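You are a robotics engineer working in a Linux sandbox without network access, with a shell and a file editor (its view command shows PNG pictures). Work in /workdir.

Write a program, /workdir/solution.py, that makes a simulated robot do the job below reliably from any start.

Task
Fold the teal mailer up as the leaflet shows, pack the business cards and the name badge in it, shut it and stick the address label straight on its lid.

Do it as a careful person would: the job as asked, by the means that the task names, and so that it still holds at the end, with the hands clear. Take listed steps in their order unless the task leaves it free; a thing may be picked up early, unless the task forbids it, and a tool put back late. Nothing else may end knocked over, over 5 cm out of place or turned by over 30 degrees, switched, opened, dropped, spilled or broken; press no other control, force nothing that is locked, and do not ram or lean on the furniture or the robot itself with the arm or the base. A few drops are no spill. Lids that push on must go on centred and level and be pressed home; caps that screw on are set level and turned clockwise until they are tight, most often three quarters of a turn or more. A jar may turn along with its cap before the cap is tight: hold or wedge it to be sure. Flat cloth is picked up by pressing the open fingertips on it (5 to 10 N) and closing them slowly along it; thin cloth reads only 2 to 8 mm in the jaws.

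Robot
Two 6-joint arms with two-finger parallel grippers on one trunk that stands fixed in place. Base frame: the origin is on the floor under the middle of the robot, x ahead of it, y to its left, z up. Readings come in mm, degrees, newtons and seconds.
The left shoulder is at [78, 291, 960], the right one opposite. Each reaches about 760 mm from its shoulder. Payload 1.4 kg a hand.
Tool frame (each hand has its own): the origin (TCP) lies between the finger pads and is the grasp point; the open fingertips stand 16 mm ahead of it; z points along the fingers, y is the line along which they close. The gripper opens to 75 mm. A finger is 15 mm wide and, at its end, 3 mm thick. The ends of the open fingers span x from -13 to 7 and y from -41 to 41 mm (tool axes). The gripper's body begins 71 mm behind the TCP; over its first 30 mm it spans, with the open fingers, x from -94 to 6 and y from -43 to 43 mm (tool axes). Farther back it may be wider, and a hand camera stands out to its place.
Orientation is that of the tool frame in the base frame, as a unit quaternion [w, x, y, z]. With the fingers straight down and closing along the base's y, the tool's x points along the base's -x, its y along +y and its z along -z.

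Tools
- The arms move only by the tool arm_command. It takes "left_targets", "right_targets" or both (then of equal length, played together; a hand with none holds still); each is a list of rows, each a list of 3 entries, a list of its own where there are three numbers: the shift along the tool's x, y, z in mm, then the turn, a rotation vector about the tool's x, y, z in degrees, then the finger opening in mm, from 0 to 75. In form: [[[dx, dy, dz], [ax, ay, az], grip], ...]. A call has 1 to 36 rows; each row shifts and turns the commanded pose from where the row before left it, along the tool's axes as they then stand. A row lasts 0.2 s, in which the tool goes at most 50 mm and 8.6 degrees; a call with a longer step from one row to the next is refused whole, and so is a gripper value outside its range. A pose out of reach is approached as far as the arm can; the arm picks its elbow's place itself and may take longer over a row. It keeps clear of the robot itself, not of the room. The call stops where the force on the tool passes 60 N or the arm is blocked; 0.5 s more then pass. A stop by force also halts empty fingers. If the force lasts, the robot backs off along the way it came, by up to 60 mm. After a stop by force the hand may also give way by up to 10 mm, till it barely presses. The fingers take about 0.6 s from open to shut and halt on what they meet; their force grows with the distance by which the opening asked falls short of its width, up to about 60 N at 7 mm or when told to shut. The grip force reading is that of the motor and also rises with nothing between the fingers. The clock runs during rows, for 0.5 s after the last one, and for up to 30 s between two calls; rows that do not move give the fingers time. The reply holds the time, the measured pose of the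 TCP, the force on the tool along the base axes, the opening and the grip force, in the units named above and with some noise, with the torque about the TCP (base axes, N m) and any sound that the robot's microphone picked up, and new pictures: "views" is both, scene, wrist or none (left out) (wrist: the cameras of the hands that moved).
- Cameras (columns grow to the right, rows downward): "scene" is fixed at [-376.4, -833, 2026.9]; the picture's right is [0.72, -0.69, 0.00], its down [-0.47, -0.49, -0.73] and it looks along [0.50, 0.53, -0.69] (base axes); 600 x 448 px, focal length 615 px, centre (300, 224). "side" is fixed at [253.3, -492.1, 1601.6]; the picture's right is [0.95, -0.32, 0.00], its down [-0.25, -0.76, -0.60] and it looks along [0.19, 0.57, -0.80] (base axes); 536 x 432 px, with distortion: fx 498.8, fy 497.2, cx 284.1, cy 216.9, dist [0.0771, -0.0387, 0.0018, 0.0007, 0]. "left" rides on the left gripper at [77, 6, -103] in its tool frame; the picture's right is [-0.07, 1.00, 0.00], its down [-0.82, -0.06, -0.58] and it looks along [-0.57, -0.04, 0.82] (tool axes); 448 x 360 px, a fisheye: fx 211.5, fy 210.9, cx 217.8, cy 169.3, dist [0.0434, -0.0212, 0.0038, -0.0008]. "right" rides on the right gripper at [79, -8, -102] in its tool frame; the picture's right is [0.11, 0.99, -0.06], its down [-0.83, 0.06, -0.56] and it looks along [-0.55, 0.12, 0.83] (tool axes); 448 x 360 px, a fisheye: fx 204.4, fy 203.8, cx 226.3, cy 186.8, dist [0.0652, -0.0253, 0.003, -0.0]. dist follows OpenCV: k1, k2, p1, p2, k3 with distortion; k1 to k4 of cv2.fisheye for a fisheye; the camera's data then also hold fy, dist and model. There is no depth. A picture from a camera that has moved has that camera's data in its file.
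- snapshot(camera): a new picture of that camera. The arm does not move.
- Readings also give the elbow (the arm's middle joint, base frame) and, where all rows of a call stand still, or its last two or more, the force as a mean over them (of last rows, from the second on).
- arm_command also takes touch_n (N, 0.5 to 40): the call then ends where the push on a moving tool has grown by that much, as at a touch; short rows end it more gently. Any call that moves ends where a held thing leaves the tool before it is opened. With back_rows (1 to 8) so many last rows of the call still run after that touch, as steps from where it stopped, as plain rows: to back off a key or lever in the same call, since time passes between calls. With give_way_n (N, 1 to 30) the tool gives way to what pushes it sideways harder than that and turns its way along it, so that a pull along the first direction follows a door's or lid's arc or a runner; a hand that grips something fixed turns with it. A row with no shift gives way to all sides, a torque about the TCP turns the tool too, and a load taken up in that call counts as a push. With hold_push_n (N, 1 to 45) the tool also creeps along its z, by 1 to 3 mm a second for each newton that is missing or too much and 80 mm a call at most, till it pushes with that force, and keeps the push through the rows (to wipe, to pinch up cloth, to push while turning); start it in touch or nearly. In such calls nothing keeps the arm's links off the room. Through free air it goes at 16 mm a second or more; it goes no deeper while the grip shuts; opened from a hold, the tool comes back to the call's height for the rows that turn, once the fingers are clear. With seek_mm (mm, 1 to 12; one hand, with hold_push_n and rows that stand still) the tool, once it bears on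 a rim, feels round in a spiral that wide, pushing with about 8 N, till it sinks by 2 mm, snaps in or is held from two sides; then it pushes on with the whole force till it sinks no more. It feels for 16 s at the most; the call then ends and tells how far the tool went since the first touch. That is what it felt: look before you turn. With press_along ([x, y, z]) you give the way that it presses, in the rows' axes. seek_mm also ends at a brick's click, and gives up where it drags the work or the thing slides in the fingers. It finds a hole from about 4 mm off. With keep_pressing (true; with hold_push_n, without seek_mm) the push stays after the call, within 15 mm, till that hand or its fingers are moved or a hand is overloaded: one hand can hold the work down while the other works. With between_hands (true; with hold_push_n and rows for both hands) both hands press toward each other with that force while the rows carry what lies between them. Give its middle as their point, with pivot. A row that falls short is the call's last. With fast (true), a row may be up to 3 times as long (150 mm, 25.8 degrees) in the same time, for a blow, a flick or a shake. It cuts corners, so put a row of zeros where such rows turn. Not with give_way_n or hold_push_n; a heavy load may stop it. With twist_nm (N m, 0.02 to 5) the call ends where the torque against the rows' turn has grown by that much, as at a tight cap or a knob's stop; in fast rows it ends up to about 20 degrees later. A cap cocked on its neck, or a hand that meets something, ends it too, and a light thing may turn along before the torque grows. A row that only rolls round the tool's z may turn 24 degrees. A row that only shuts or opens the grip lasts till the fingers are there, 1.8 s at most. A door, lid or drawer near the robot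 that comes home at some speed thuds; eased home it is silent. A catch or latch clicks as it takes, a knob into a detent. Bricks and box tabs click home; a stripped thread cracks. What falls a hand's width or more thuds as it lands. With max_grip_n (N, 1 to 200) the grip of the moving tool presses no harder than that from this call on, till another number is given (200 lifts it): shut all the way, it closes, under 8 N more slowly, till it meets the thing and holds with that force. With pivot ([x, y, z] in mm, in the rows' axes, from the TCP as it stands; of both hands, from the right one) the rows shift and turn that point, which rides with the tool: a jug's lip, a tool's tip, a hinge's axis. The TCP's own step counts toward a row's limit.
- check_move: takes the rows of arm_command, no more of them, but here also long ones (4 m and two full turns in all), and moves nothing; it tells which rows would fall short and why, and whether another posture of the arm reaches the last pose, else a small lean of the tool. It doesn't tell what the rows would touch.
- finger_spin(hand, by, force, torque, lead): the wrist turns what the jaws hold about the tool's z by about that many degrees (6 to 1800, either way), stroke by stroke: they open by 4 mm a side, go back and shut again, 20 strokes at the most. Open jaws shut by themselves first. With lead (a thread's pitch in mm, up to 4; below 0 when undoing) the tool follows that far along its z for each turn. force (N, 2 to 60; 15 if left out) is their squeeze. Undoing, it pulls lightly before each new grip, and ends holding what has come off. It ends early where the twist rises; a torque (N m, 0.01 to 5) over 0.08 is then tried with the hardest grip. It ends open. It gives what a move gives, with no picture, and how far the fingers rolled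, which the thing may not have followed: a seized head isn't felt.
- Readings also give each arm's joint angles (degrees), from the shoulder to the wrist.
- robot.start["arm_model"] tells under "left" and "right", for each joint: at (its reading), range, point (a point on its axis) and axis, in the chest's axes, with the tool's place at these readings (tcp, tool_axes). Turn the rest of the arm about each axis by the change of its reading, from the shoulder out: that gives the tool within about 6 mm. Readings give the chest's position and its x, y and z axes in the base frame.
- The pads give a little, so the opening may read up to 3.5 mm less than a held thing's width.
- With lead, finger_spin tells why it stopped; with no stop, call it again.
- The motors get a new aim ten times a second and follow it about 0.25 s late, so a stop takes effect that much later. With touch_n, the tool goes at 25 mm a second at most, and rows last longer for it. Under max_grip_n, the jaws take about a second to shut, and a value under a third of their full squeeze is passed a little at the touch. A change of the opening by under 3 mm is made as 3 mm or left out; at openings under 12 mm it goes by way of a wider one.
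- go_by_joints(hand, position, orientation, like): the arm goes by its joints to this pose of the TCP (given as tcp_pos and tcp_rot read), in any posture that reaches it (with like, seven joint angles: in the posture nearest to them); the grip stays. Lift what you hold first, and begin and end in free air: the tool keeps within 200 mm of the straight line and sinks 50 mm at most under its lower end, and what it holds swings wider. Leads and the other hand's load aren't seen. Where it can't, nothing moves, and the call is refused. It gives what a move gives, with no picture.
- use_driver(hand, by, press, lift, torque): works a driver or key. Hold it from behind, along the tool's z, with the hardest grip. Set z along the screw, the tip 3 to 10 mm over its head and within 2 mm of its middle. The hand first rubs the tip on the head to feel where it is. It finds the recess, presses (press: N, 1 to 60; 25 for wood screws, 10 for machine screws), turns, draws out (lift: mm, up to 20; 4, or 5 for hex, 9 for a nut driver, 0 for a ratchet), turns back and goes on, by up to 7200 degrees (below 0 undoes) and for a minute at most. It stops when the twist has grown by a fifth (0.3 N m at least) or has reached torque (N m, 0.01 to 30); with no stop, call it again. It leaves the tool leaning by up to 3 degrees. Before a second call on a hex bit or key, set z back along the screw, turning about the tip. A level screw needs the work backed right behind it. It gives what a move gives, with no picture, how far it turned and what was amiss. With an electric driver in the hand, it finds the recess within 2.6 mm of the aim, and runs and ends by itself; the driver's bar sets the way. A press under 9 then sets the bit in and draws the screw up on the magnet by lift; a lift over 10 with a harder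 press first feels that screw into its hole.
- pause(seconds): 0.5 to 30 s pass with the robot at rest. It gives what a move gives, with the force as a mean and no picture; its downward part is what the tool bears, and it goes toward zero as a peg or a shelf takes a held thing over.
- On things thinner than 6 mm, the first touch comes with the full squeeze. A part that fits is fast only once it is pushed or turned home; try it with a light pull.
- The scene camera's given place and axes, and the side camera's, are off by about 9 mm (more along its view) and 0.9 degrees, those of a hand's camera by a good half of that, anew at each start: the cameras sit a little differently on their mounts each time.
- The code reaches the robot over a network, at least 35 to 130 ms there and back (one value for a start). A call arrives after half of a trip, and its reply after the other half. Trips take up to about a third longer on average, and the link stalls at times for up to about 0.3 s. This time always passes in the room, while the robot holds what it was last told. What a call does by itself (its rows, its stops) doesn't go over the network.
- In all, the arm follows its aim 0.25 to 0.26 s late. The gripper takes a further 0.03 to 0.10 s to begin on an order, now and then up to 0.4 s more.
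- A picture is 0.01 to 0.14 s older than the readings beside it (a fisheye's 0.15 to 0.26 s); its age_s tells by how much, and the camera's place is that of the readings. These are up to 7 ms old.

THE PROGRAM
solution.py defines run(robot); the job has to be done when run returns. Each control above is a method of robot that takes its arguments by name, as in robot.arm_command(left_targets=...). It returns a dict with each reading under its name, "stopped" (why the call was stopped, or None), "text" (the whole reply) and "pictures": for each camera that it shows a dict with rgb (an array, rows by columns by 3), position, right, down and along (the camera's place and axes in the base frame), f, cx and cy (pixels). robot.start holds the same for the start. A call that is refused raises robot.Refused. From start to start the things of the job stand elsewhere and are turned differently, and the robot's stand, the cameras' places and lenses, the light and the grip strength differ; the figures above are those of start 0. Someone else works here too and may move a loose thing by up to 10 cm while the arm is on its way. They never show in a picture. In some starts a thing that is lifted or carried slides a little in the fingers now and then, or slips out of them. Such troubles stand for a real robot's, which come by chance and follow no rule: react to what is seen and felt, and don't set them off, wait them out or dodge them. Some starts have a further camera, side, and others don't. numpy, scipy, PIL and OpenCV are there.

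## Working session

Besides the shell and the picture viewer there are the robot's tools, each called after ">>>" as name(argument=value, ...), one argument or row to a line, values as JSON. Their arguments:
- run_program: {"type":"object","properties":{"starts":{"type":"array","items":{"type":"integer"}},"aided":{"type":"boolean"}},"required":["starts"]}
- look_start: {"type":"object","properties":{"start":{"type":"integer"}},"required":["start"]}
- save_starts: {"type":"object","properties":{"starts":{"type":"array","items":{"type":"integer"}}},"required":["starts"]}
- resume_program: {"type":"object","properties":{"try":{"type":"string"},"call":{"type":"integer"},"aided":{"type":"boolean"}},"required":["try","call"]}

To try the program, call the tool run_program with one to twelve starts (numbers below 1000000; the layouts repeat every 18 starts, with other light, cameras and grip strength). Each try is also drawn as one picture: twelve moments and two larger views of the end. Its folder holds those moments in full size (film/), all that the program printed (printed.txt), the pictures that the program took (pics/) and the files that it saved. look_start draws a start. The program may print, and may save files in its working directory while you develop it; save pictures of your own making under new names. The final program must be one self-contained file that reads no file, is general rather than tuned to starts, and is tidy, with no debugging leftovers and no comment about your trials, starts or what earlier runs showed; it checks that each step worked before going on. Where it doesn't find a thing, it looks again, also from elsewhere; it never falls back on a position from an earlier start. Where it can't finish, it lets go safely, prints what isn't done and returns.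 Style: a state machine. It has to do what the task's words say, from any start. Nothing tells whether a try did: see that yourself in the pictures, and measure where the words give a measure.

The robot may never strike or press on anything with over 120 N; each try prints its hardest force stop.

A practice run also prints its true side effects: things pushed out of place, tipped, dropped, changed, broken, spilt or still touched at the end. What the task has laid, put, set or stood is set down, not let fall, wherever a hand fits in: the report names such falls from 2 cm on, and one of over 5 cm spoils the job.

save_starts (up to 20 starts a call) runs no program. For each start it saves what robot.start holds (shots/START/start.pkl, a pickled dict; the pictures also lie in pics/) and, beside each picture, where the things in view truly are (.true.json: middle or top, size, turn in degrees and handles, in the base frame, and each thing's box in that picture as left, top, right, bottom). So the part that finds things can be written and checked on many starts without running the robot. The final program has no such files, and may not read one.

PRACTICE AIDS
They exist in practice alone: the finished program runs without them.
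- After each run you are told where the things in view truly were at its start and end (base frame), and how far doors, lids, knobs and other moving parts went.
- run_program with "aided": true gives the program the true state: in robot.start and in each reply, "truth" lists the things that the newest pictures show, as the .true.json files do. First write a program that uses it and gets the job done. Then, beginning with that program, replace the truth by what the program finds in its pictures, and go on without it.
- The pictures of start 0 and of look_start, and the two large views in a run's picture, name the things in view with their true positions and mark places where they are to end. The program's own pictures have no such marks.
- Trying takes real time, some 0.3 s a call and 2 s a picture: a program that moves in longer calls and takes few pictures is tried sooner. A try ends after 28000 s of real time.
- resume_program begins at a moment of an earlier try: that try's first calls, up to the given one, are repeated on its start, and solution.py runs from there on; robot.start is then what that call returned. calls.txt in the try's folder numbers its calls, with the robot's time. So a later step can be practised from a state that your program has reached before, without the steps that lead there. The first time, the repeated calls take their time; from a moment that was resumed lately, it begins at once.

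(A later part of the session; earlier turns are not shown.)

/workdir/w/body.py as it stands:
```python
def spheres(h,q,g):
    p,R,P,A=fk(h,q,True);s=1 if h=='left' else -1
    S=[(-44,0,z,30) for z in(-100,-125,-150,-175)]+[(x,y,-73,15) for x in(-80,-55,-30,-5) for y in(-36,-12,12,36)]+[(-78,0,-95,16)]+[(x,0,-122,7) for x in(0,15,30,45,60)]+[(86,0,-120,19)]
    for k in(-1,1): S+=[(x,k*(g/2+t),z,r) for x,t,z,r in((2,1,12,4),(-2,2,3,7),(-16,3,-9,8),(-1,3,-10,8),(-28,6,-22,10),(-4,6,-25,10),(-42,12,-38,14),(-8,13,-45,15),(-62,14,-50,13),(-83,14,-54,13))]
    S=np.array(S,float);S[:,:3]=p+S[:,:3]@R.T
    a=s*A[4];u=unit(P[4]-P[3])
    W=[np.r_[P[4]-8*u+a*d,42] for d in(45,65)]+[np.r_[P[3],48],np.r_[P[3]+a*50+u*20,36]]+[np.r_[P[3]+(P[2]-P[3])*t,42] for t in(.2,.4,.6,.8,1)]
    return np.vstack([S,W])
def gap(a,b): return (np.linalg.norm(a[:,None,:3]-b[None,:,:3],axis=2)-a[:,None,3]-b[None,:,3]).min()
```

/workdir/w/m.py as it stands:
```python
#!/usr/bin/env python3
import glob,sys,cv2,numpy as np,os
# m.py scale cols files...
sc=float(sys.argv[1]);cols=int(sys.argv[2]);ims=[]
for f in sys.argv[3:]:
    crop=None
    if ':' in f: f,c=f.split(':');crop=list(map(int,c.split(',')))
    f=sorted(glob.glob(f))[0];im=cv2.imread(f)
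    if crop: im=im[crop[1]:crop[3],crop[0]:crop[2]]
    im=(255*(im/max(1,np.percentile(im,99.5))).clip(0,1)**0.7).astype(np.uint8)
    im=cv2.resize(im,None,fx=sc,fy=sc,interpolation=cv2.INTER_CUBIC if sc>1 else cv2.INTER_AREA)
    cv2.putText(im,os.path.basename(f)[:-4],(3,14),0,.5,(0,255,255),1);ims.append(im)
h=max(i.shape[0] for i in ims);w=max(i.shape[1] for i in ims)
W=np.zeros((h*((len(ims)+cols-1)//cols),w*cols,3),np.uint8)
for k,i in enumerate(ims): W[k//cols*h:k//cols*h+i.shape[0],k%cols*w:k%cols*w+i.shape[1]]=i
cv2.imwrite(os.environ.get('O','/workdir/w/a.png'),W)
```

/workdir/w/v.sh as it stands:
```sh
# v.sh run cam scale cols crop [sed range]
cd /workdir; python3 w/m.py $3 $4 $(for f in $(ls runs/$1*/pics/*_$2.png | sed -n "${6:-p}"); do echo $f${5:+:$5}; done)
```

>>> resume_program(
  try="023_start12",
  call=90,
  aided=true,
)

```text
start 12: the program ran to its end; ended at 527 s after 1 calls; force stops 0; side effects: post box right side is still touched; picture: runs/024_start12/film.png
truly, at the start (base frame, mm): teal mailer middle [423.0, -19.0, 758.0], turned -85.0 degrees; business cards middle [555.0, -256.0, 767.0], turned -146.0 degrees; teal mailer inside top [427.0, -19.0, 759.0], turned -85.0 degrees; name badge middle [410.0, -282.0, 765.0], turned 55.0 degrees; address label middle [616.0, 239.0, 833.0], turned -124.0 degrees; name slat middle [331.0, -508.0, 774.0], turned -96.0 degrees; name slat middle [369.0, -512.0, 774.0], turned -96.0 degrees; teal mailer left front ear middle [331.0, 96.0, 758.0], turned to -0.0 degrees (shut 90.0, open 0.0); name slat middle [407.0, -516.0, 774.0], turned -96.0 degrees; teal mailer front wall middle [340.0, -26.0, 758.0], turned to 0.0 degrees (shut 90.0, open 0.0); slat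 holder middle [426.0, -518.0, 764.0], turned -96.0 degrees; name slat middle [445.0, -520.0, 774.0], turned -96.0 degrees; teal mailer left outer wall middle [412.0, 111.0, 758.0], turned to 0.0 degrees (shut 90.0, open 0.0); teal mailer left wall top middle [409.0, 142.0, 758.0], turned to 0.0 degrees (shut 90.0, open 0.0); teal mailer left inner wall middle [407.0, 172.0, 758.0], turned to 0.0 degrees (shut 90.0, open 0.0); name slat middle [483.0, -525.0, 774.0], turned -96.0 degrees
truly, at the end (base frame, mm): teal mailer middle [351.0, 18.0, 758.0], turned -79.0 degrees; business cards middle [555.0, -256.0, 767.0], turned -146.0 degrees; teal mailer inside top [355.0, 19.0, 759.0], turned -79.0 degrees; name badge middle [410.0, -283.0, 765.0], turned 55.0 degrees; address label middle [616.0, 239.0, 833.0], turned -124.0 degrees; teal mailer right outer wall middle [375.0, -110.0, 758.0], turned to -0.0 degrees (shut 90.0, open 0.0); teal mailer right wall top middle [381.0, -140.0, 758.0], turned to 0.2 degrees (shut 90.0, open 0.0); teal mailer right inner wall middle [387.0, -171.0, 758.0], turned to 0.0 degrees (shut 90.0, open 0.0); teal mailer right back ear middle [432.0, -91.0, 785.0], turned to -1.2 degrees (shut 90.0, open 0.0); teal mailer right front ear middle [315.0, -113.0, 785.0], turned to -6.3 degrees (shut 90.0, open 0.0); teal mailer left front ear middle [269.0, 127.0, 785.0], turned to -6.3 degrees (shut 90.0, open 0.0); teal mailer left inner wall middle [316.0, 207.0, 758.0], turned to 0.2 degrees (shut 90.0, open 0.0); teal mailer left wall top middle [321.0, 177.0, 758.0], turned to -0.2 degrees (shut 90.0, open 0.0); teal mailer right lid wing middle [441.0, -81.0, 871.0], turned to 0.0 degrees (shut 90.0, open 0.0); teal mailer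 left outer wall middle [327.0, 146.0, 758.0], turned to 0.0 degrees (shut 90.0, open 0.0); teal mailer front wall middle [294.0, 7.0, 787.0], turned to 84.1 degrees (shut 90.0, open 0.0)
truly, parts that move: teal mailer left front ear turns from 90 (shut) to 0 (open) degrees: -0 at the start, -6.3 to -0 on the way, -6.3 at the end; teal mailer front wall turns from 90 (shut) to 0 (open) degrees: 0 at the start, 0 to 84.1 on the way, 84.1 at the end; teal mailer left outer wall turns from 90 (shut) to 0 (open) degrees: 0 at the start, 0 to 1.9 on the way, 0 at the end; teal mailer left wall top turns from 90 (shut) to 0 (open) degrees: 0 at the start, -0.3 to 1.7 on the way, -0.2 at the end; teal mailer left inner wall turns from 90 (shut) to 0 (open) degrees: 0 at the start, -0.1 to 1.4 on the way, 0.2 at the end; teal mailer right lid wing turns from 90 (shut) to 0 (open) degrees: 0 at the start, 0 to 0 on the way, 0 at the end; teal mailer tuck flap turns from 90 (shut) to 0 (open) degrees: 1 at the start, 1 to 1 on the way, 1 at the end; teal mailer back wall turns from 90 (shut) to 0 (open) degrees: 28.4 at the start, 28.4 to 82.8 on the way, 82.4 at the end
```

```bash
cd /workdir; cat runs/024*/out.txt; sh w/v.sh 024 left 1 4 "" '1p;2p;3p;4p;5p;6p;8p;9p'
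```

```text
#91  l e8,36,68 F0,1,-1 w0.0 MARGIN -8  left hand out of reach, approached as far as the arm can: row 10 (row 10: the arm would meet the robot's body; short by 10.0 mm and 8.0 degrees)
ABORTls: cannot access 'runs/024*/pics/*_left.png': No such file or directory
Traceback (most recent call last):
  File "/workdir/w/m.py", line 13, in <module>
    h=max(i.shape[0] for i in ims);w=max(i.shape[1] for i in ims)
ValueError: max() iterable argument is empty
```

```bash
cd /workdir; ls; ls w; ls runs; cat w/lib1.py; cat w/mk.sh; cat w/dry.py
```

```text
pics
runs
shots
solution.py
start0
w
a.png
b.png
body.py
c.png
cal0.py
dry.py
e.txt
fit0.pkl
fit0.py
geo.py
kin.py
lib0.py
lib1.py
ls.py
m.py
mk.sh
pre.txt
pre2.txt
steps.txt
t1.py
t10.py
t2.py
t3.py
t4.py
t5.py
t6.py
t7.py
t8.py
t9.py
v.sh
002_start12
003_start12
003_start5
003_start9
004_start12
005_start12
006_start12
007_start12
008_start12
009_start9
010_start12
011_start12
012_start12
012_start5
012_start9
013_start12
014_start12
015_start12
016_start12
017_start12
018_start12
019_start12
020_start12
021_start12
022_start12
023_start12
024_start12
HANDS=('left','right')
def grav(h,p,R,P,A):
    ms=[(1.47,(P[1]+P[2])/2,1),(0.98,(P[2]+P[3])/2,2),(.47,P[4]*.8+P[3]*.2-A[4]*(1 if h=='left' else -1)*-50,3),(.4,P[4],4),(.75,p-44*R[:,0]-95*R[:,2],5)]
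    return np.array([sum(-9.81e-3*m*(A[j][0]*(c[1]-P[j][1])-A[j][1]*(c[0]-P[j][0])) for m,c,k in ms if k>=j) for j in range(6)])
def err(h,q,x):
    p,R,P,A=fk(h,q,True);tau=grav(h,p,R,P,A);x=np.array(x)
    d=x[:6].copy();d[1:5]+=x[9:13]*tau[1:5];d[3:5]+=x[19:21]*np.tanh(tau[3:5]/.1);d=np.radians(d)
    t=np.radians([x[13],x[14],0])
    return (np.cross(A,p-P)*d[:,None]).sum(0)+np.cross(t,p-P[0])+x[6:9]+sum(x[15+j]*unit(P[j+1]-P[j]) for j in range(4)),d@A+t
def ori(h,p,tilt,side=0,roll=0):
    s=1 if h=='left' else -1
    return rz(np.arctan2(p[1]-300*s,p[0]-60))@ry(np.radians(180-tilt))@rx(np.radians(side))@rz(np.radians(roll))
SHORT=lambda n:''.join(w[0] for w in n.split()[2:])
KP=np.array([80,80,80,10,10,10.])
def push(h,p,R,F):
    if not np.any(F): return p,R
    q=ik(h,p,R)[0];_,_,P,A=fk(h,q,True);d=np.cross(A,p+16*R[:,2]-P)@F/1000/KP
    return fk(h,q+np.degrees(d))
class X:
    def __init__(s,robot,st):
        cmd=CMD
        s.r=robot;s.last=robot.start;s.st=st;s.log=LOG;s.T={}
        s.c={h:(np.array(s.last[h+'_tcp_pos'],float),q2R(s.last[h+'_tcp_rot'])) for h in HANDS}
        s.g={h:75. for h in HANDS}
        if isinstance(cmd,dict): s.c={h:(np.array(cmd[h][:3]),Rot.from_rotvec(cmd[h][3:6]).as_matrix()) for h in HANDS};s.g={h:cmd[h][6] for h in HANDS}
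        s.t={h:s.true(h,*s.c[h]) for h in HANDS};s.take(s.last);s.n=N0;s.F={h:np.zeros(3) for h in HANDS}
        if isinstance(cmd,bytes): s.c,s.t,s.F,s.g,s.T=pickle.loads(cmd)
    def take(s,r):
        s.seen=[t['name'] for t in r.get('truth',[])]
        for t in r.get('truth',[]): s.T[t['name']]=t
    def true(s,h,p,R):
        d,w=err(h,ik(h,p,R)[0],CAL[s.st,h]);return p+d,Rot.from_rotvec(w).as_matrix()@R
    def read(s,h,p,R):
        a,b=p,R
        for i in range(3):
            d,w=err(h,ik(h,a,b)[0],CAL[s.st,h]);a,b=p-d,Rot.from_rotvec(-w).as_matrix()@R
        return a,b
    def tip(s,h):
        p,R=s.true(h,np.array(s.last[h+'_tcp_pos']),q2R(s.last[h+'_tcp_rot']));return p+16*R[:,2]
    def go(s,v=30,w=8,views='none',tag='',**k):
        # waypoints: (tip position, R, grip)
        W={h:k.pop(h) for h in HANDS if h in k};W={h:(x if isinstance(x,list) else [x]) for h,x in W.items()}
        rows={h:[] for h in W};mg={h:99 for h in W}
        for i in range(max(map(len,W.values()))):
            T={};n=1
            for h in W:
                p,R,g,F=(tuple(W[h][min(i,len(W[h])-1)])+((0,0,0),))[:4];F0=s.F[h];s.F[h]=np.array(F,float);p0,R0=s.t[h];p0=p0+16*R0[:,2]
                R=R0 if R is None else R;p=p0 if p is None else np.array(p,float);rv=Rot.from_matrix(R0.T@R).as_rotvec()
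                if g is not None:s.g[h]=g
                T[h]=(p0,R0,p,rv,F0);n=max(n,int(np.ceil(np.linalg.norm(F-F0)/3)));s.t[h]=(p-16*R[:,2],R);n=max(n,int(np.ceil(np.linalg.norm(p-p0)/v)),int(np.ceil(np.degrees(np.linalg.norm(rv))/w)))
            for h,(p0,R0,p,rv,F0) in T.items():
                for j in range(1,n+1):
                    R=R0@Rot.from_rotvec(rv*j/n).as_matrix();a,b=s.read(h,p0+(p-p0)*j/n-16*R[:,2],R);a,b=push(h,a,b,F0+(s.F[h]-F0)*j/n);a0,b0=s.c[h];mg[h]=min(mg[h],ik(h,a,b)[1])
                    rows[h].append([(b0.T@(a-a0)).tolist(),np.degrees(Rot.from_matrix(b0.T@b).as_rotvec()).tolist(),float(s.g[h])]);s.c[h]=(a,b)
        N=len(rows[h])
        for i in range(0,N,36):
            s.last=r=s.r.arm_command(views=views if i+36>=N else 'none',**{h+'_targets':rows[h][i:i+36] for h in W},**k);s.n+=1
            if r['stopped']: break
        s.take(r);s.log.append((r,dict(s.c),dict(s.F)))
        gp=gap(*[spheres(h,qof(r,h),r[h+'_gripper_width']) for h in HANDS])
        print('#%d'%s.n,tag+('gap%.0f'%gp if gp<15 else ''),*['%s e%s F%s w%.1f%s'%(h[0],I(s.tip(h)-s.t[h][0]-16*s.t[h][1][:,2]),I(r[h+'_force']),r[h+'_gripper_width'],' MARGIN %.0f'%mg[h] if mg[h]<1 else '') for h in W],r['stopped'] or '',*[f'{k}: {r[k]}' for k in r if k not in s.r.start and 'allow' not in k and 'mean' not in k],end='' if views!='none' else '\n')
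        if views!='none': s.show()
        open('cmds.txt','a').write('%d %r\n'%(s.n,pickle.dumps((s.c,s.t,s.F,s.g,s.T))))
        if r['stopped'] or any('reach' in k for k in r): raise SystemExit
        return r
    def show(s):
        m=s.T['teal mailer'];print(' M',*map(int,m['centre']),int(m['yaw']),int(m['tilt']),' '.join('%s=%.0f'%(SHORT(n),s.T[n]['now']) for n in sorted(s.seen) if abs(s.T[n].get('now',0))>1.5))
    def snap(s,c):
        r=s.r.snapshot(camera=c);s.n+=1;s.take(r);s.show();return r
    def box(s):
        m=s.T['teal mailer'];c=np.array(m['centre']);R=rz(np.radians(m['yaw']));return (lambda x,y,z:c+R@[x,y,z]),R
def print(*a,end='\n'): open('out.txt','a').write(' '.join(map(str,a))+end)
LOG=[];I=lambda v:','.join('%d'%round(x) for x in v)
def which(robot):
    m=[t for t in robot.start['truth'] if t['name']=='teal mailer'][0]
    return {758:12,743:9,754:5}[round(m['centre'][2])]
def run(robot):
    try: main(robot)
    except SystemExit: print('ABORT')
    pickle.dump([({k:v for k,v in r.items() if k!='pictures'},c,F) for r,c,F in LOG],open('log.pkl','wb'))
sind=lambda a:np.sin(np.radians(a));cosd=lambda a:np.cos(np.radians(a));tand=lambda a:np.tan(np.radians(a))
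class Y(X):
    def __init__(s,*a): X.__init__(s,*a);s.upd()
    def upd(s): s.P,s.MR=s.box()
    def O(s,z,x=None,y=None): return s.MR@frame(z,x=x,y=y)
    def W(s,p,R=None,g=None,F=(0,0,0)): return (None if p is None else s.P(*p),R,g,s.MR@F)
    def mv(s,h,*w,**k): return s.go(**{h:[s.W(*x) for x in w]},**k)
    def loc(s,h): return s.MR.T@((s.t[h][0]+16*s.t[h][1][:,2] if type(s.r).__name__=="F" else s.tip(h))-s.P(0,0,0))
    def wait(s,t): s.r.pause(seconds=t);s.n+=1
    def ang(s,n): return s.T['teal mailer '+n]['now']
    def hold(s,h,p,R,g=50,f=14,z=80):
        s.mv(h,((p[0],p[1],z),R,g));s.mv(h,((p[0],p[1],6),R,g),((p[0],p[1],1),R,g),(None,None,g,(0,0,-f)),v=15)
    def up(s,h,z=80,g=None,d=(0,0),**k):
        p=s.loc(h);s.mv(h,(p,None,g),((p[0]+d[0],p[1]+d[1],z),None,g),v=15,**k)
cd /workdir/w; (cat lib0.py kin.py body.py cal0.py lib1.py; if [ -n "$1" ]; then echo "CMD=$(grep "^$2 " ../runs/$1*/cmds.txt | cut -d' ' -f2-);N0=$2"; else echo "CMD=None;N0=0"; fi; cat -) > ../solution.py
python3 dry.py
import sys,glob,os,json;sys.path.insert(0,'/workdir');sys.dont_write_bytecode=True
import solution as S,numpy as np,pickle
from geo import load
from scipy.spatial.transform import Rotation as Rot
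os.makedirs('/tmp/dry',exist_ok=True);os.chdir('/tmp/dry');os.system('rm -f *')
st,T=load(int(os.environ.get('ST',12)))
if isinstance(S.CMD,bytes): T=pickle.loads(S.CMD)[4]
if os.environ.get('M'): m=eval(os.environ['M']);T['teal mailer'].update(centre=m[:3],yaw=m[3])
class F:
    start=dict(st,truth=list(T.values()))
    def __init__(s): s.b=None
    def arm_command(s,**k):
        b=sys._getframe(1).f_locals['s'];r=dict(s.start,stopped=None)
        for h in S.HANDS:
            p,R=b.c[h];q=Rot.from_matrix(R).as_quat();r[h+'_tcp_pos']=p;r[h+'_tcp_rot']=np.r_[q[3],q[:3]];r[h+'_joint angles']=np.insert(S.ik(h,*b.t[h])[0],2,0);r[h+'_gripper_width']=b.g[h]
            for w in k.get(h+'_targets',[]): assert np.linalg.norm(w[1])<8.6 and np.linalg.norm(w[0])<50,w
        return r
    def snapshot(s,**k): return s.start
    def pause(s,**k): return s.start
S.run(F())
for l in open('out.txt'):
    if 'MARGIN' in l or 'gap' in l: print(l[:90].strip())
```

```bash
cd /workdir; cat w/kin.py; cat w/lib0.py; cat w/body.py; cat w/cal0.py; cat w/steps.txt; cat w/pre.txt; cat w/v.sh; cat w/m.py
```

```text
import numpy as np
from scipy.spatial.transform import Rotation as Rot
L1,L2,A2,L3,L4,OX=264.,252.24,np.radians(13.76),74.0,166.3,44.0
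LO=np.array([-148,-88,2,-88,2,-118.]);HI=np.array([173,118,175,88,178,118.])
def rz(a): c,s=np.cos(a),np.sin(a); return np.array([[c,-s,0],[s,c,0],[0,0,1]])
def ry(a): c,s=np.cos(a),np.sin(a); return np.array([[c,0,s],[0,1,0],[-s,0,c]])
def rx(a): c,s=np.cos(a),np.sin(a); return np.array([[1,0,0],[0,c,-s],[0,s,c]])
def fk(h,q,full=False):
    s=1 if h=='left' else -1; q=np.radians(q)
    p0=np.array([60,300*s,959.9]);R=rz(-s*q[0]);ax=[np.array([0,0,-s*1.]),R[:,1],R[:,1],R[:,1]]
    p1=p0+20*R[:,0];p2=p1+L1*(R@ry(q[1]))[:,2];p3=p2+L2*(R@ry(q[1]+q[2]-A2))[:,2]
    R=R@ry(q[1]+q[2]+q[3]);p4=p3+L3*R[:,2];ax.append(-s*R[:,0])
    R=R@rx(-s*(q[4]-np.pi/2));ax.append(-s*R[:,2]);R=R@rz(-s*q[5])
    p=p4+L4*R[:,2]+OX*R[:,0]
    return (p,R,np.array([p0,p1,p2,p3,p4,p4]),np.array(ax)) if full else (p,R)
def ik(h,p,R):
    s=1 if h=='left' else -1
    w=p-L4*R[:,2]-OX*R[:,0]-[60,300*s,959.9];a=np.arctan2(w[1],w[0]);M=rz(a).T@R;z=M[:,2]
    phi=np.arctan2(z[0],z[2])%(2*np.pi);b=-np.arcsin(z[1]);c=np.arctan2(M[1,0],M[1,1])
    u=np.hypot(w[0],w[1])-20-L3*np.sin(phi);v=w[2]-L3*np.cos(phi);d=np.hypot(u,v)
    e=np.arccos(np.clip((d*d-L1*L1-L2*L2)/(2*L1*L2),-1,1));q1=np.arctan2(u,v)-np.arctan2(L2*np.sin(e),L1+L2*np.cos(e))
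    q=np.degrees([-s*a,q1,e+A2,phi-q1-e-A2,np.pi/2-s*b,-s*c])
    return q,min((q-LO).min(),(HI-q).min(),(L1+L2-d))
def qof(r,h): return np.delete(r[h+'_joint angles'],2)
import numpy as np, cv2, pickle, time
from scipy.spatial.transform import Rotation as Rot
np.set_printoptions(precision=1,suppress=True,linewidth=200)
def q2R(q): return Rot.from_quat([q[1],q[2],q[3],q[0]]).as_matrix()
def unit(v): v=np.array(v,float); return v/np.linalg.norm(v)
def frame(z,x=None,y=None):
    z=unit(z)
    if x is not None:
        y=unit(np.cross(z,x)); x=np.cross(y,z)
    else:
        x=unit(np.cross(y,z)); y=np.cross(z,x)
    return np.stack([x,y,z],1)
class B:
    def __init__(s,robot):
        s.r=robot; s.last=robot.start; s.log=[]
        s.p={h:np.array(s.last[h+'_tcp_pos'],float) for h in('left','right')}
        s.R={h:q2R(s.last[h+'_tcp_rot']) for h in('left','right')}
        s.g={h:75. for h in('left','right')}
    def rows(s,h,p,R,g,n):
        out=[];p0=s.p[h];R0=s.R[h];rv=Rot.from_matrix(R0.T@R).as_rotvec()
        for i in range(n):
            Ri=R0@Rot.from_rotvec(rv*i/n).as_matrix()
            out.append([list(map(float,Ri.T@(p-p0)/n)),list(map(float,np.degrees(rv)/n)),float(g)])
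        s.p[h]=p;s.R[h]=R;s.g[h]=g
        return out
    def go(s,v=30,views='none',**k):
        T={}
        for h in('left','right'):
            if h in k:
                t=k.pop(h); T[h]=(s.p[h] if t[0] is None else np.array(t[0],float), s.R[h] if t[1] is None else t[1], s.g[h] if t[2] is None else t[2])
        n=1
        for h,t in T.items():
            n=max(n,int(np.ceil(np.linalg.norm(t[0]-s.p[h])/v)),int(np.ceil(np.degrees(Rot.from_matrix(s.R[h].T@t[1]).magnitude())/8)))
        a={h+'_targets':s.rows(h,*t,n) for h,t in T.items()}
        s.last=r=s.r.arm_command(views=views,**a,**k)
        s.log.append(r)
        for h in T:
            print(h,'cmd',s.p[h],'err',np.array(r[h+'_tcp_pos'])-s.p[h],'rot',np.degrees(Rot.from_matrix(q2R(r[h+'_tcp_rot'])@s.R[h].T).as_rotvec()),'F',r[h+'_force'],'w',r[h+'_gripper_width'],r[h+'_joint angles'],r['stopped'])
        return r
    def snap(s,c):
        r=s.r.snapshot(camera=c); s.log.append(r); return r
def spheres(h,q,g):
    p,R,P,A=fk(h,q,True);s=1 if h=='left' else -1
    S=[(-44,0,z,30) for z in(-100,-125,-150,-175)]+[(x,y,-73,15) for x in(-80,-55,-30,-5) for y in(-36,-12,12,36)]+[(-78,0,-95,16)]+[(x,0,-122,7) for x in(0,15,30,45,60)]+[(86,0,-120,19)]
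    for k in(-1,1): S+=[(x,k*(g/2+t),z,r) for x,t,z,r in((2,1,12,4),(-2,2,3,7),(-16,3,-9,8),(-1,3,-10,8),(-28,6,-22,10),(-4,6,-25,10),(-42,12,-38,14),(-8,13,-45,15),(-62,14,-50,13),(-83,14,-54,13))]
    S=np.array(S,float);S[:,:3]=p+S[:,:3]@R.T
    a=s*A[4];u=unit(P[4]-P[3])
    W=[np.r_[P[4]-8*u+a*d,42] for d in(45,65)]+[np.r_[P[3],48],np.r_[P[3]+a*50+u*20,36]]+[np.r_[P[3]+(P[2]-P[3])*t,42] for t in(.2,.4,.6,.8,1)]
    return np.vstack([S,W])
def gap(a,b): return (np.linalg.norm(a[:,None,:3]-b[None,:,:3],axis=2)-a[:,None,3]-b[None,:,3]).min()
CAL={(9, 'left'): [-1.199, -0.905, 0.224, 0.737, -3.962, -2.008, 10.506, -2.453, -3.359, 0.059, 0.022, 0.329, -0.031, 0.445, -0.155, -5.818, -0.633, -0.032, 1.197, 0.112, 0.134], (9, 'right'): [-0.183, 0.306, 0.315, -0.137, -0.654, -2.796, 6.66, 3.094, -1.296, 0.017, 0.061, 0.279, -0.183, -0.431, -0.868, -0.19, -1.844, -1.723, -1.599, 0.07, 0.145], (12, 'left'): [0.39, 1.609, -0.539, -0.238, 0.42, -2.885, 5.946, -5.451, -3.75, -0.012, 0.055, 0.122, -0.043, 0.413, -1.419, -6.145, -0.996, -2.27, -1.702, 0.052, 0.156], (12, 'right'): [0.198, 1.294, -0.919, -0.035, 0.883, 1.022, 2.835, 4.449, -3.018, 0.005, 0.08, 0.275, 0.267, -0.325, -1.338, -3.818, -1.597, -1.265, -2.664, 0.122, 0.087], (5, 'left'): [0.467, -0.11, 0.34, -0.119, 0.852, 1.878, 11.669, -3.88, -1.337, 0.043, 0.046, 0.294, -0.209, 0.444, -0.915, -7.588, -2.545, -0.341, 1.274, 0.28, 0.151], (5, 'right'): [-0.472, 1.753, -1.657, 2.938, -1.353, -1.336, 10.609, 1.97, -3.61, -0.016, 0.085, 0.21, -0.401, -0.791, -0.943, -0.253, -1.339, -1.999, -3.862, 0.107, 0.14]}
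L,R='left','right'
def ears(b,h):
    s=-1 if h==L else 1
    Rf=b.O([-s*.8,.75,-1],[0,-1,0]);Rb=b.O([-s*.9,.1,-1],[0,-1,0]);Rb2=b.O([-s*.9,.6,-1],[0,-1,0])
    z=12
    b.mv(h,((s*165,-90,80),Rf,0),((s*138,-78,z),Rf,0))
    b.mv(h,*[((s*x,y,z),Rf,0) for x,y in((137,-50),(130,-32),(115,-22),(92,-20))],v=10,views='both')
    b.mv(h,((s*175,-20,z),Rf,0),((s*185,20,z),Rb,0),((s*175,85,z),Rb,0),((s*138,80,z),Rb,0),views='wrist')
    b.mv(h,*[((s*x,y,z),Q,0) for x,y,Q in((137,55,Rb),(130,36,Rb),(115,24,Rb2),(92,20,Rb2))],v=10,views='both')
    Rs=b.O([-s*.6,.15,-1],[s,0,0])
    b.mv(h,((s*165,15,z),Rb2,0),((s*170,0,18),Rs,56),views='wrist')
    for x,g in((110,56),(85,56),(72,66),(72,75)): b.mv(h,((s*x,0,18),Rs,g),(None,None,g),v=10,views='both')
    b.wait(20)
    b.mv(h,((s*90,0,18),Rs,56),((s*150,0,18),Rs,56),v=10,views='both')
def pre(robot):
    st=which(robot);b=X(robot,st);P,MR=b.box()
    b.go(right=([300,-250,930],ori('right',[300,-250],10),0),left=([300,220,930],ori('left',[260,220],10),0))
    R=MR@frame([0,0,-1],x=[0,-1,0])
    two=lambda L,**k:b.go(left=[(P(-185,y,z),R,0,(0,0,-f)) for y,z,f in L],right=[(P(185,y,z),R,0,(0,0,-f)) for y,z,f in L],**k)
    two([(66,40,0)]);two([(66,-1,0),(66,-1,2)],v=5)
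    two([(0,-1,2)],v=5);two([(15,-1,0),(20,50,0)],v=10,views='wrist')
    b.go(right=([400,-280,900],ori('right',[400,-280],10),0))
    return b
# v.sh run cam scale cols crop [sed range]
cd /workdir; python3 w/m.py $3 $4 $(for f in $(ls runs/$1*/pics/*_$2.png | sed -n "${6:-p}"); do echo $f${5:+:$5}; done)
#!/usr/bin/env python3
import glob,sys,cv2,numpy as np,os
# m.py scale cols files...
sc=float(sys.argv[1]);cols=int(sys.argv[2]);ims=[]
for f in sys.argv[3:]:
    crop=None
    if ':' in f: f,c=f.split(':');crop=list(map(int,c.split(',')))
    f=sorted(glob.glob(f))[0];im=cv2.imread(f)
    if crop: im=im[crop[1]:crop[3],crop[0]:crop[2]]
    im=(255*(im/max(1,np.percentile(im,99.5))).clip(0,1)**0.7).astype(np.uint8)
    im=cv2.resize(im,None,fx=sc,fy=sc,interpolation=cv2.INTER_CUBIC if sc>1 else cv2.INTER_AREA)
    cv2.putText(im,os.path.basename(f)[:-4],(3,14),0,.5,(0,255,255),1);ims.append(im)
h=max(i.shape[0] for i in ims);w=max(i.shape[1] for i in ims)
W=np.zeros((h*((len(ims)+cols-1)//cols),w*cols,3),np.uint8)
for k,i in enumerate(ims): W[k//cols*h:k//cols*h+i.shape[0],k%cols*w:k%cols*w+i.shape[1]]=i
cv2.imwrite(os.environ.get('O','/workdir/w/a.png'),W)
```

View /workdir/runs/023_start12/film.png

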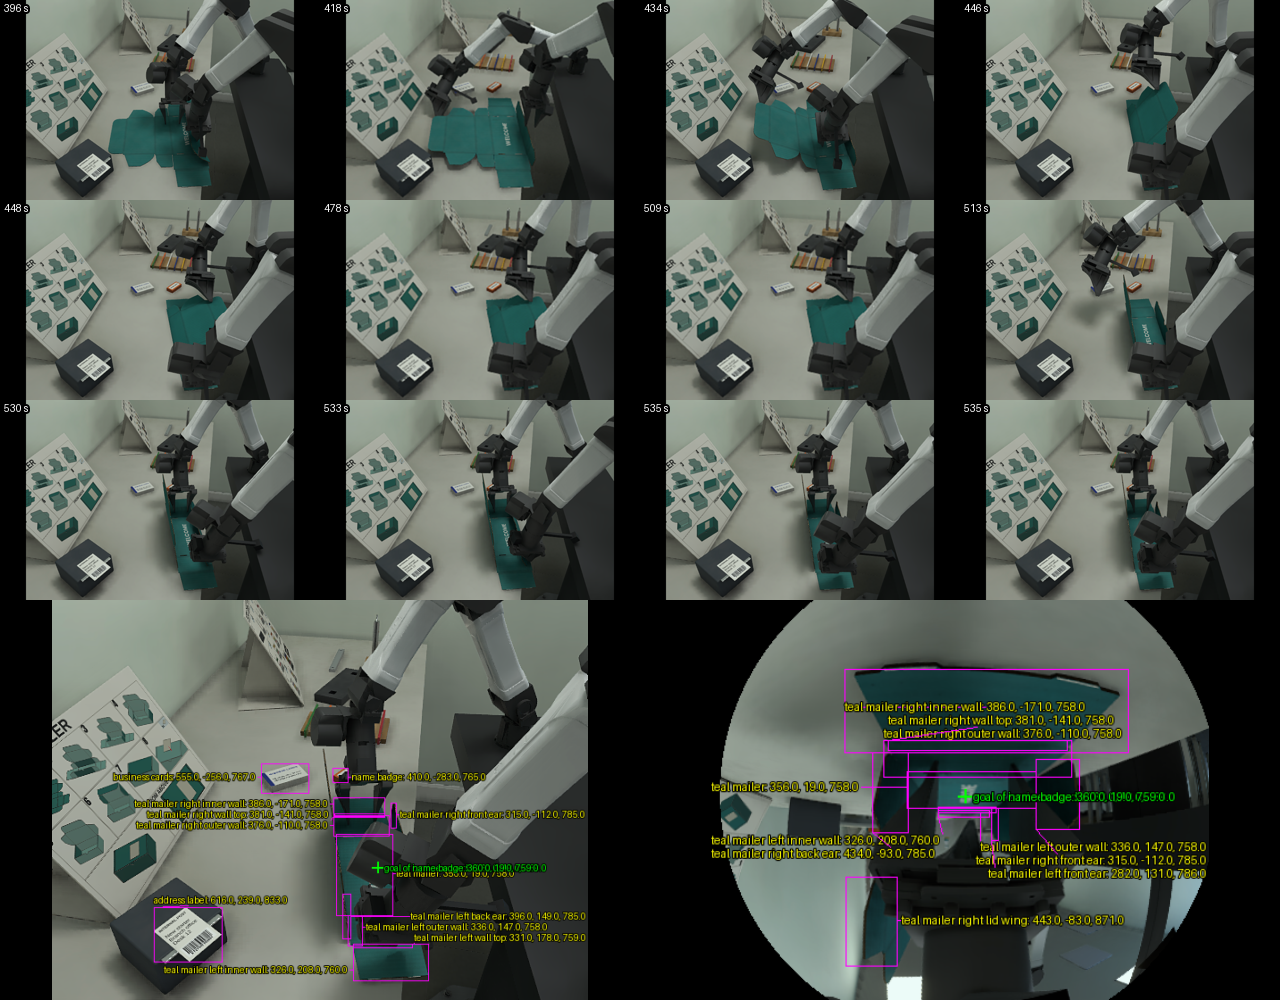

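```bash
cd /workdir; cat runs/023_start12/out.txt | tail -40; cat w/fit0.py; cat w/geo.py; cat solution.py | tail -30 | cut -c1-300
```

```text
#78  l e-2,-1,-4 F1,-1,-1 w50.3 
#79  l e0,0,-1 F0,-1,1 w50.3 
#80  l e-2,1,0 F-1,1,16 w50.4 
#81  r e5,-3,-3 F3,0,2 w0.0  M 351 19 770 -79 5 bw=83 lfe=-6 low=2 lwt=2 l=7
#82  r e5,-2,0 F-1,0,0 w0.0  M 351 18 758 -79 0 fw=84 lfe=-6 l=7 rfe=-6
#83  r e6,-1,2 F2,0,1 w0.0  M 351 18 758 -79 0 fw=84 lbe=-3 lfe=-6 l=12 rfe=-6
#86  r e0,-3,-2 F4,0,-1 w0.0  M 351 18 758 -79 0 bw=82 lfe=-6
#87  r e1,0,-4 F1,0,0 w0.0 
#88  r e1,-2,3 F-2,0,1 w50.2 
#89  r e1,-2,1 F1,-2,15 w50.2 
#90  l e-4,-1,-5 F0,0,-1 w0.0 
#91  l e-3,-3,2 F0,1,1 w0.0 
#92  l e-21,5,-4 F-5,2,6 w0.0  M 351 18 761 -79 1 lfe=17 low=-6 lwt=5 rfe=-13
#93  l e-38,21,-9 F-6,6,7 w0.0  M 353 18 762 -80 2 lfe=18 low=-9 lwt=6 rfe=-25 row=2
#94  l e-32,47,-10 F-6,12,18 w0.0  M 353 18 761 -80 2 lfe=18 low=-8 lwt=7 rfe=-21 row=2
#95  l e-7,0,-4 F1,-1,0 w0.0  M 356 19 758 -81 0 lfe=2 rfe=-9
from kin import *; from lib0 import *; from geo import *
from scipy.ndimage import map_coordinates as mc
half=[(0,-102.7),(7,-105.7),(10,-112.7),(98.4,-112.7),(98.4,-111.3),(122,-109.5),(146.7,-95.5),(146.7,-60),(144,-57.5),(100,-57.5),(100,-55),(158.8,-55),(158.8,-53),(220.3,-49),(220.3,49),(158.8,53),(158.8,55),(100,55),(100,57.5),(144,57.5),(146.7,60),(146.7,95.5),(122,109.5),(98.4,111.3),(92.6,112.8),(92.6,115.5),(104,118),(116,126),(128,140),(140,158),(140,198.5),(92.6,216),(92.6,220.7),(87,220.7),(87,252),(85,261),(78,269),(68,272.5),(0,272.5)]
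poly=np.array(half+[(-x,y) for x,y in half[-2:0:-1]])
def samples(poly,step=4):
    P=[];N=[]
    for a,b in zip(poly,np.roll(poly,-1,0)):
        L=np.linalg.norm(b-a);n=int(L/step)
        if L<7: continue
        for t in (np.arange(n)+.5)/n:
            p=a+t*(b-a)
            if 54<abs(p[1])<58.5 and abs(p[0])<150: continue
            P.append(p);N.append(np.array([b[1]-a[1],a[0]-b[0]])/L)
    return np.c_[P,np.zeros(len(P))],np.c_[N,np.zeros(len(P))]
SP,SN=samples(poly)
def teal(rgb):
    f=cv2.GaussianBlur(rgb.astype(np.float32),(0,0),.6)+6
    return np.log(f[...,1]*.6+f[...,2]*.4)-np.log(f[...,0])
def camT(c): return np.array(c['position']),Rot.from_matrix(np.stack([c['right'],c['down'],c['along']],1)).as_matrix()
def withT(c,p,R): return dict(c,position=p,right=R[:,0],down=R[:,1],along=R[:,2])
def fit(c,Mp,MR):
    p,R=camT(c);P=Mp+SP@MR.T;N=SN@MR.T;t=teal(c['rgb']);g=c['rgb'][...,0].astype(np.float32)
    H,W=t.shape
    for rad in(40,30,20,14,9,5,3,3):
        cc=withT(c,p,R);uv=project(cc,P);n=project(cc,P+np.cross([0,0,1],N))-uv;n=np.c_[n[:,1],-n[:,0]];n/=np.linalg.norm(n,axis=1)[:,None]
        n*=np.sign(((project(cc,P+N)-uv)*n).sum(1))[:,None]
        s=np.arange(-rad-2,rad+2.01,.5);X=uv[:,None]+s[None,:,None]*n[:,None]
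        T=mc(t,[X[...,1],X[...,0]],order=1);G=mc(g,[X[...,1],X[...,0]],order=1)
        d=(G[:,5:-3]-G[:,3:-5])*(T[:,:-8]>.4)*(T[:,8:]<.3)*(G[:,8:]>G[:,:-8]*1.6)
        k=d.argmax(1);i=np.arange(len(k));ok=(d[i,k]>8)&(k>0)&(k<d.shape[1]-1)
        e=G[:,5:-3]-G[:,3:-5];k=k.clip(1,d.shape[1]-2);a,b,cn=e[i,k-1],e[i,k],e[i,k+1]
        off=s[4:-4][k]+.5*np.clip(.5*(a-cn)/np.minimum(a-2*b+cn,-1e-3),-1,1)
        if ok.sum()<30: return None
        tgt=(uv+off[:,None]*n)[ok];nn=n[ok];PP=P[ok]
        for it in range(5):
            f=lambda x:((project(withT(c,p+x[:3],Rot.from_rotvec(x[3:]/200).as_matrix()@R),PP)-tgt)*nn).sum(1)
            r=f(np.zeros(6));J=np.stack([(f(np.eye(6)[j]*.01)-r)/.01 for j in range(6)],1)
            w=1/(1+(r/max(rad/6,.4))**2);Hs=J.T@(J*w[:,None])
            x=-np.linalg.solve(Hs+np.diag([1,1,1,0,0,0])*(rad>10)*50+1e-3*np.eye(6),J.T@(w*r));p=p+x[:3];R=Rot.from_rotvec(x[3:]/200).as_matrix()@R
    return p,R,ok.sum(),np.median(abs(r)),Hs,(PP,tgt,nn,np.where(ok)[0])
CEN={'teal mailer':(0,0),'lid':(0,166.7),'tuck flap':(0,246.5),'back wall':(0,83.9),'front wall':(0,-83.9)}
for sd,sg in(('left',-1),('right',1)):
    for n,(x,y) in {'lid wing':(114.2,168.2),'back ear':(122.6,82.4),'front ear':(122.6,-82.4),'outer wall':(129.8,0),'wall top':(161.2,0),'inner wall':(192,0)}.items(): CEN[sd+' '+n]=(sg*x,y)
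def flatpose(truths):
    A=[];Bq=[]
    for t in truths:
        n=t['name'].replace('teal mailer ','')
        if n in CEN: A.append(CEN[n]);Bq.append(t['centre'])
    A=np.array(A);Bq=np.array(Bq);a=(A-A.mean(0))@[1,1j];b=(Bq-Bq.mean(0))[:,:2]@[1,1j];R=rz(np.angle((b*a.conj()).sum()))
    return Bq.mean(0)-R@np.r_[A.mean(0),0],R
if __name__=='__main__':
  res={}
  for s in (9,12,5):
    first,out=pickle.load(open(f'../runs/003_start{s}/log.pkl','rb'));res[s]=[]
    key=[str([t['centre'] for t in o[4]['truth'] if t['name']=='teal mailer']) for o in out]
    for i,(h,p,R,r1,r) in enumerate(out):
        if key[i]=='[]': continue
        Mp,MR=flatpose([t for o,k in zip(out,key) if k==key[i] for t in o[4]['truth']]);c=r['pictures'][h];f=fit(c,Mp,MR)
        if f is None: continue
        p0,R0=camT(c)
        if i%8==0: print(s,h,qof(r,h),f[2],round(f[3],2),f[0]-p0,np.degrees(Rot.from_matrix(f[1]@R0.T).as_rotvec()),'tip',f[0]+f[1]@R0.T@(r[h+'_tcp_pos']-p0)-r[h+'_tcp_pos'])
        res[s].append((i,h,Mp,MR,f))
  pickle.dump(res,open('fit0.pkl','wb'))
import numpy as np, cv2, pickle, json, glob
def project(cam,P):
    P=np.asarray(P,float); sh=P.shape[:-1]; P=P.reshape(-1,3)
    d=P-np.array(cam['position']); x=d@np.array(cam['right']); y=d@np.array(cam['down']); z=d@np.array(cam['along'])
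    fx=cam['f']; fy=cam.get('fy',fx); m=cam.get('model')
    if m=='fisheye':
        r=np.hypot(x,y)+1e-9; th=np.arctan2(r,z); k=cam['dist']; t2=th*th
        td=th*(1+t2*(k[0]+t2*(k[1]+t2*(k[2]+t2*k[3])))); u=x/r*td; v=y/r*td
    else:
        z=np.maximum(z,1e-3); u=x/z; v=y/z
        if m:
            k1,k2,p1,p2,k3=cam['dist']; r2=np.minimum(u*u+v*v,1.5); s=1+r2*(k1+r2*(k2+r2*k3))
            u,v=u*s+2*p1*u*v+p2*(r2+2*u*u), v*s+p1*(r2+2*v*v)+2*p2*u*v
    return np.stack([fx*u+cam['cx'],fy*v+cam['cy']],-1).reshape(sh+(2,))
def ortho(cam,O,ex,ey,w,h,interp=cv2.INTER_CUBIC):
    j,i=np.meshgrid(np.arange(w),np.arange(h))
    P=np.array(O,float)+j[...,None]*np.array(ex,float)+i[...,None]*np.array(ey,float)
    uv=project(cam,P).astype(np.float32)
    return cv2.remap(cam['rgb'],uv[...,0],uv[...,1],interp)
def load(s):
    T={}
    for f in glob.glob(f'/workdir/shots/{s}/pics/*.true.json'):
        for t in json.load(open(f))['things']: T[t['name']]=t
    return pickle.load(open(f'/workdir/shots/{s}/start.pkl','rb')),T
def save(n,im): cv2.imwrite(n,im[...,::-1] if im.ndim==3 else im)
    def W(s,p,R=None,g=None,F=(0,0,0)): return (None if p is None else s.P(*p),R,g,s.MR@F)
    def mv(s,h,*w,**k): return s.go(**{h:[s.W(*x) for x in w]},**k)
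    def loc(s,h): return s.MR.T@((s.t[h][0]+16*s.t[h][1][:,2] if type(s.r).__name__=="F" else s.tip(h))-s.P(0,0,0))
    def wait(s,t): s.r.pause(seconds=t);s.n+=1
    def ang(s,n): return s.T['teal mailer '+n]['now']
    def hold(s,h,p,R,g=50,f=14,z=80):
        s.mv(h,((p[0],p[1],z),R,g));s.mv(h,((p[0],p[1],6),R,g),((p[0],p[1],1),R,g),(None,None,g,(0,0,-f)),v=15)
    def up(s,h,z=80,g=None,d=(0,0),**k):
        p=s.loc(h);s.mv(h,(p,None,g),((p[0]+d[0],p[1]+d[1],z),None,g),v=15,**k)
CMD=b'\x80\x04\x950\x15\x00\x00\x00\x00\x00\x00(}\x94(\x8c\x04left\x94\x8c\x16numpy._core.multiarray\x94\x8c\x0c_reconstruct\x94\x93\x94\x8c\x05numpy\x94\x8c\x07ndarray\x94\x93\x94K\x00\x85\x94C\x01b\x94\x87\x94R\x94(K\x01K\x03\x85\x94h\x05\x8c\x05dtype\x94\x93\x94\x8c\x02f8\x94\x89\x88\x87\x94R\x94
L,R='left','right'
def ears(b,h):
    s=-1 if h==L else 1
    Rf=b.O([-s*.8,.75,-1],[0,-1,0]);Rb=b.O([-s*.9,.1,-1],[0,-1,0]);Rb2=b.O([-s*.9,.6,-1],[0,-1,0])
    z=12
    b.mv(h,((s*165,-90,80),Rf,0),((s*138,-78,z),Rf,0))
    b.mv(h,*[((s*x,y,z),Rf,0) for x,y in((137,-50),(130,-32),(115,-22),(92,-20))],v=10,views='both')
    b.mv(h,((s*175,-20,z),Rf,0),((s*185,20,z),Rb,0),((s*175,85,z),Rb,0),((s*138,80,z),Rb,0),views='wrist')
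    b.mv(h,*[((s*x,y,z),Q,0) for x,y,Q in((137,55,Rb),(130,36,Rb),(115,24,Rb2),(92,20,Rb2))],v=10,views='both')
    Rs=b.O([-s*.6,.15,-1],[s,0,0])
    b.mv(h,((s*165,15,z),Rb2,0),((s*170,0,18),Rs,56),views='wrist')
    for x,g in((110,56),(85,56),(72,66),(72,75)): b.mv(h,((s*x,0,18),Rs,g),(None,None,g),v=10,views='both')
    b.wait(20)
    b.mv(h,((s*90,0,18),Rs,56),((s*150,0,18),Rs,56),v=10,views='both')
def main(robot):
    b=Y(robot,12)
    ears(b,L)
    b.hold(L,(-180,0),b.O([.6,.0,-1],[-1,0,0]),z=20)
    b.up(R,20,d=(50,0));b.up(R,80,0);b.upd()
    ears(b,R)
```

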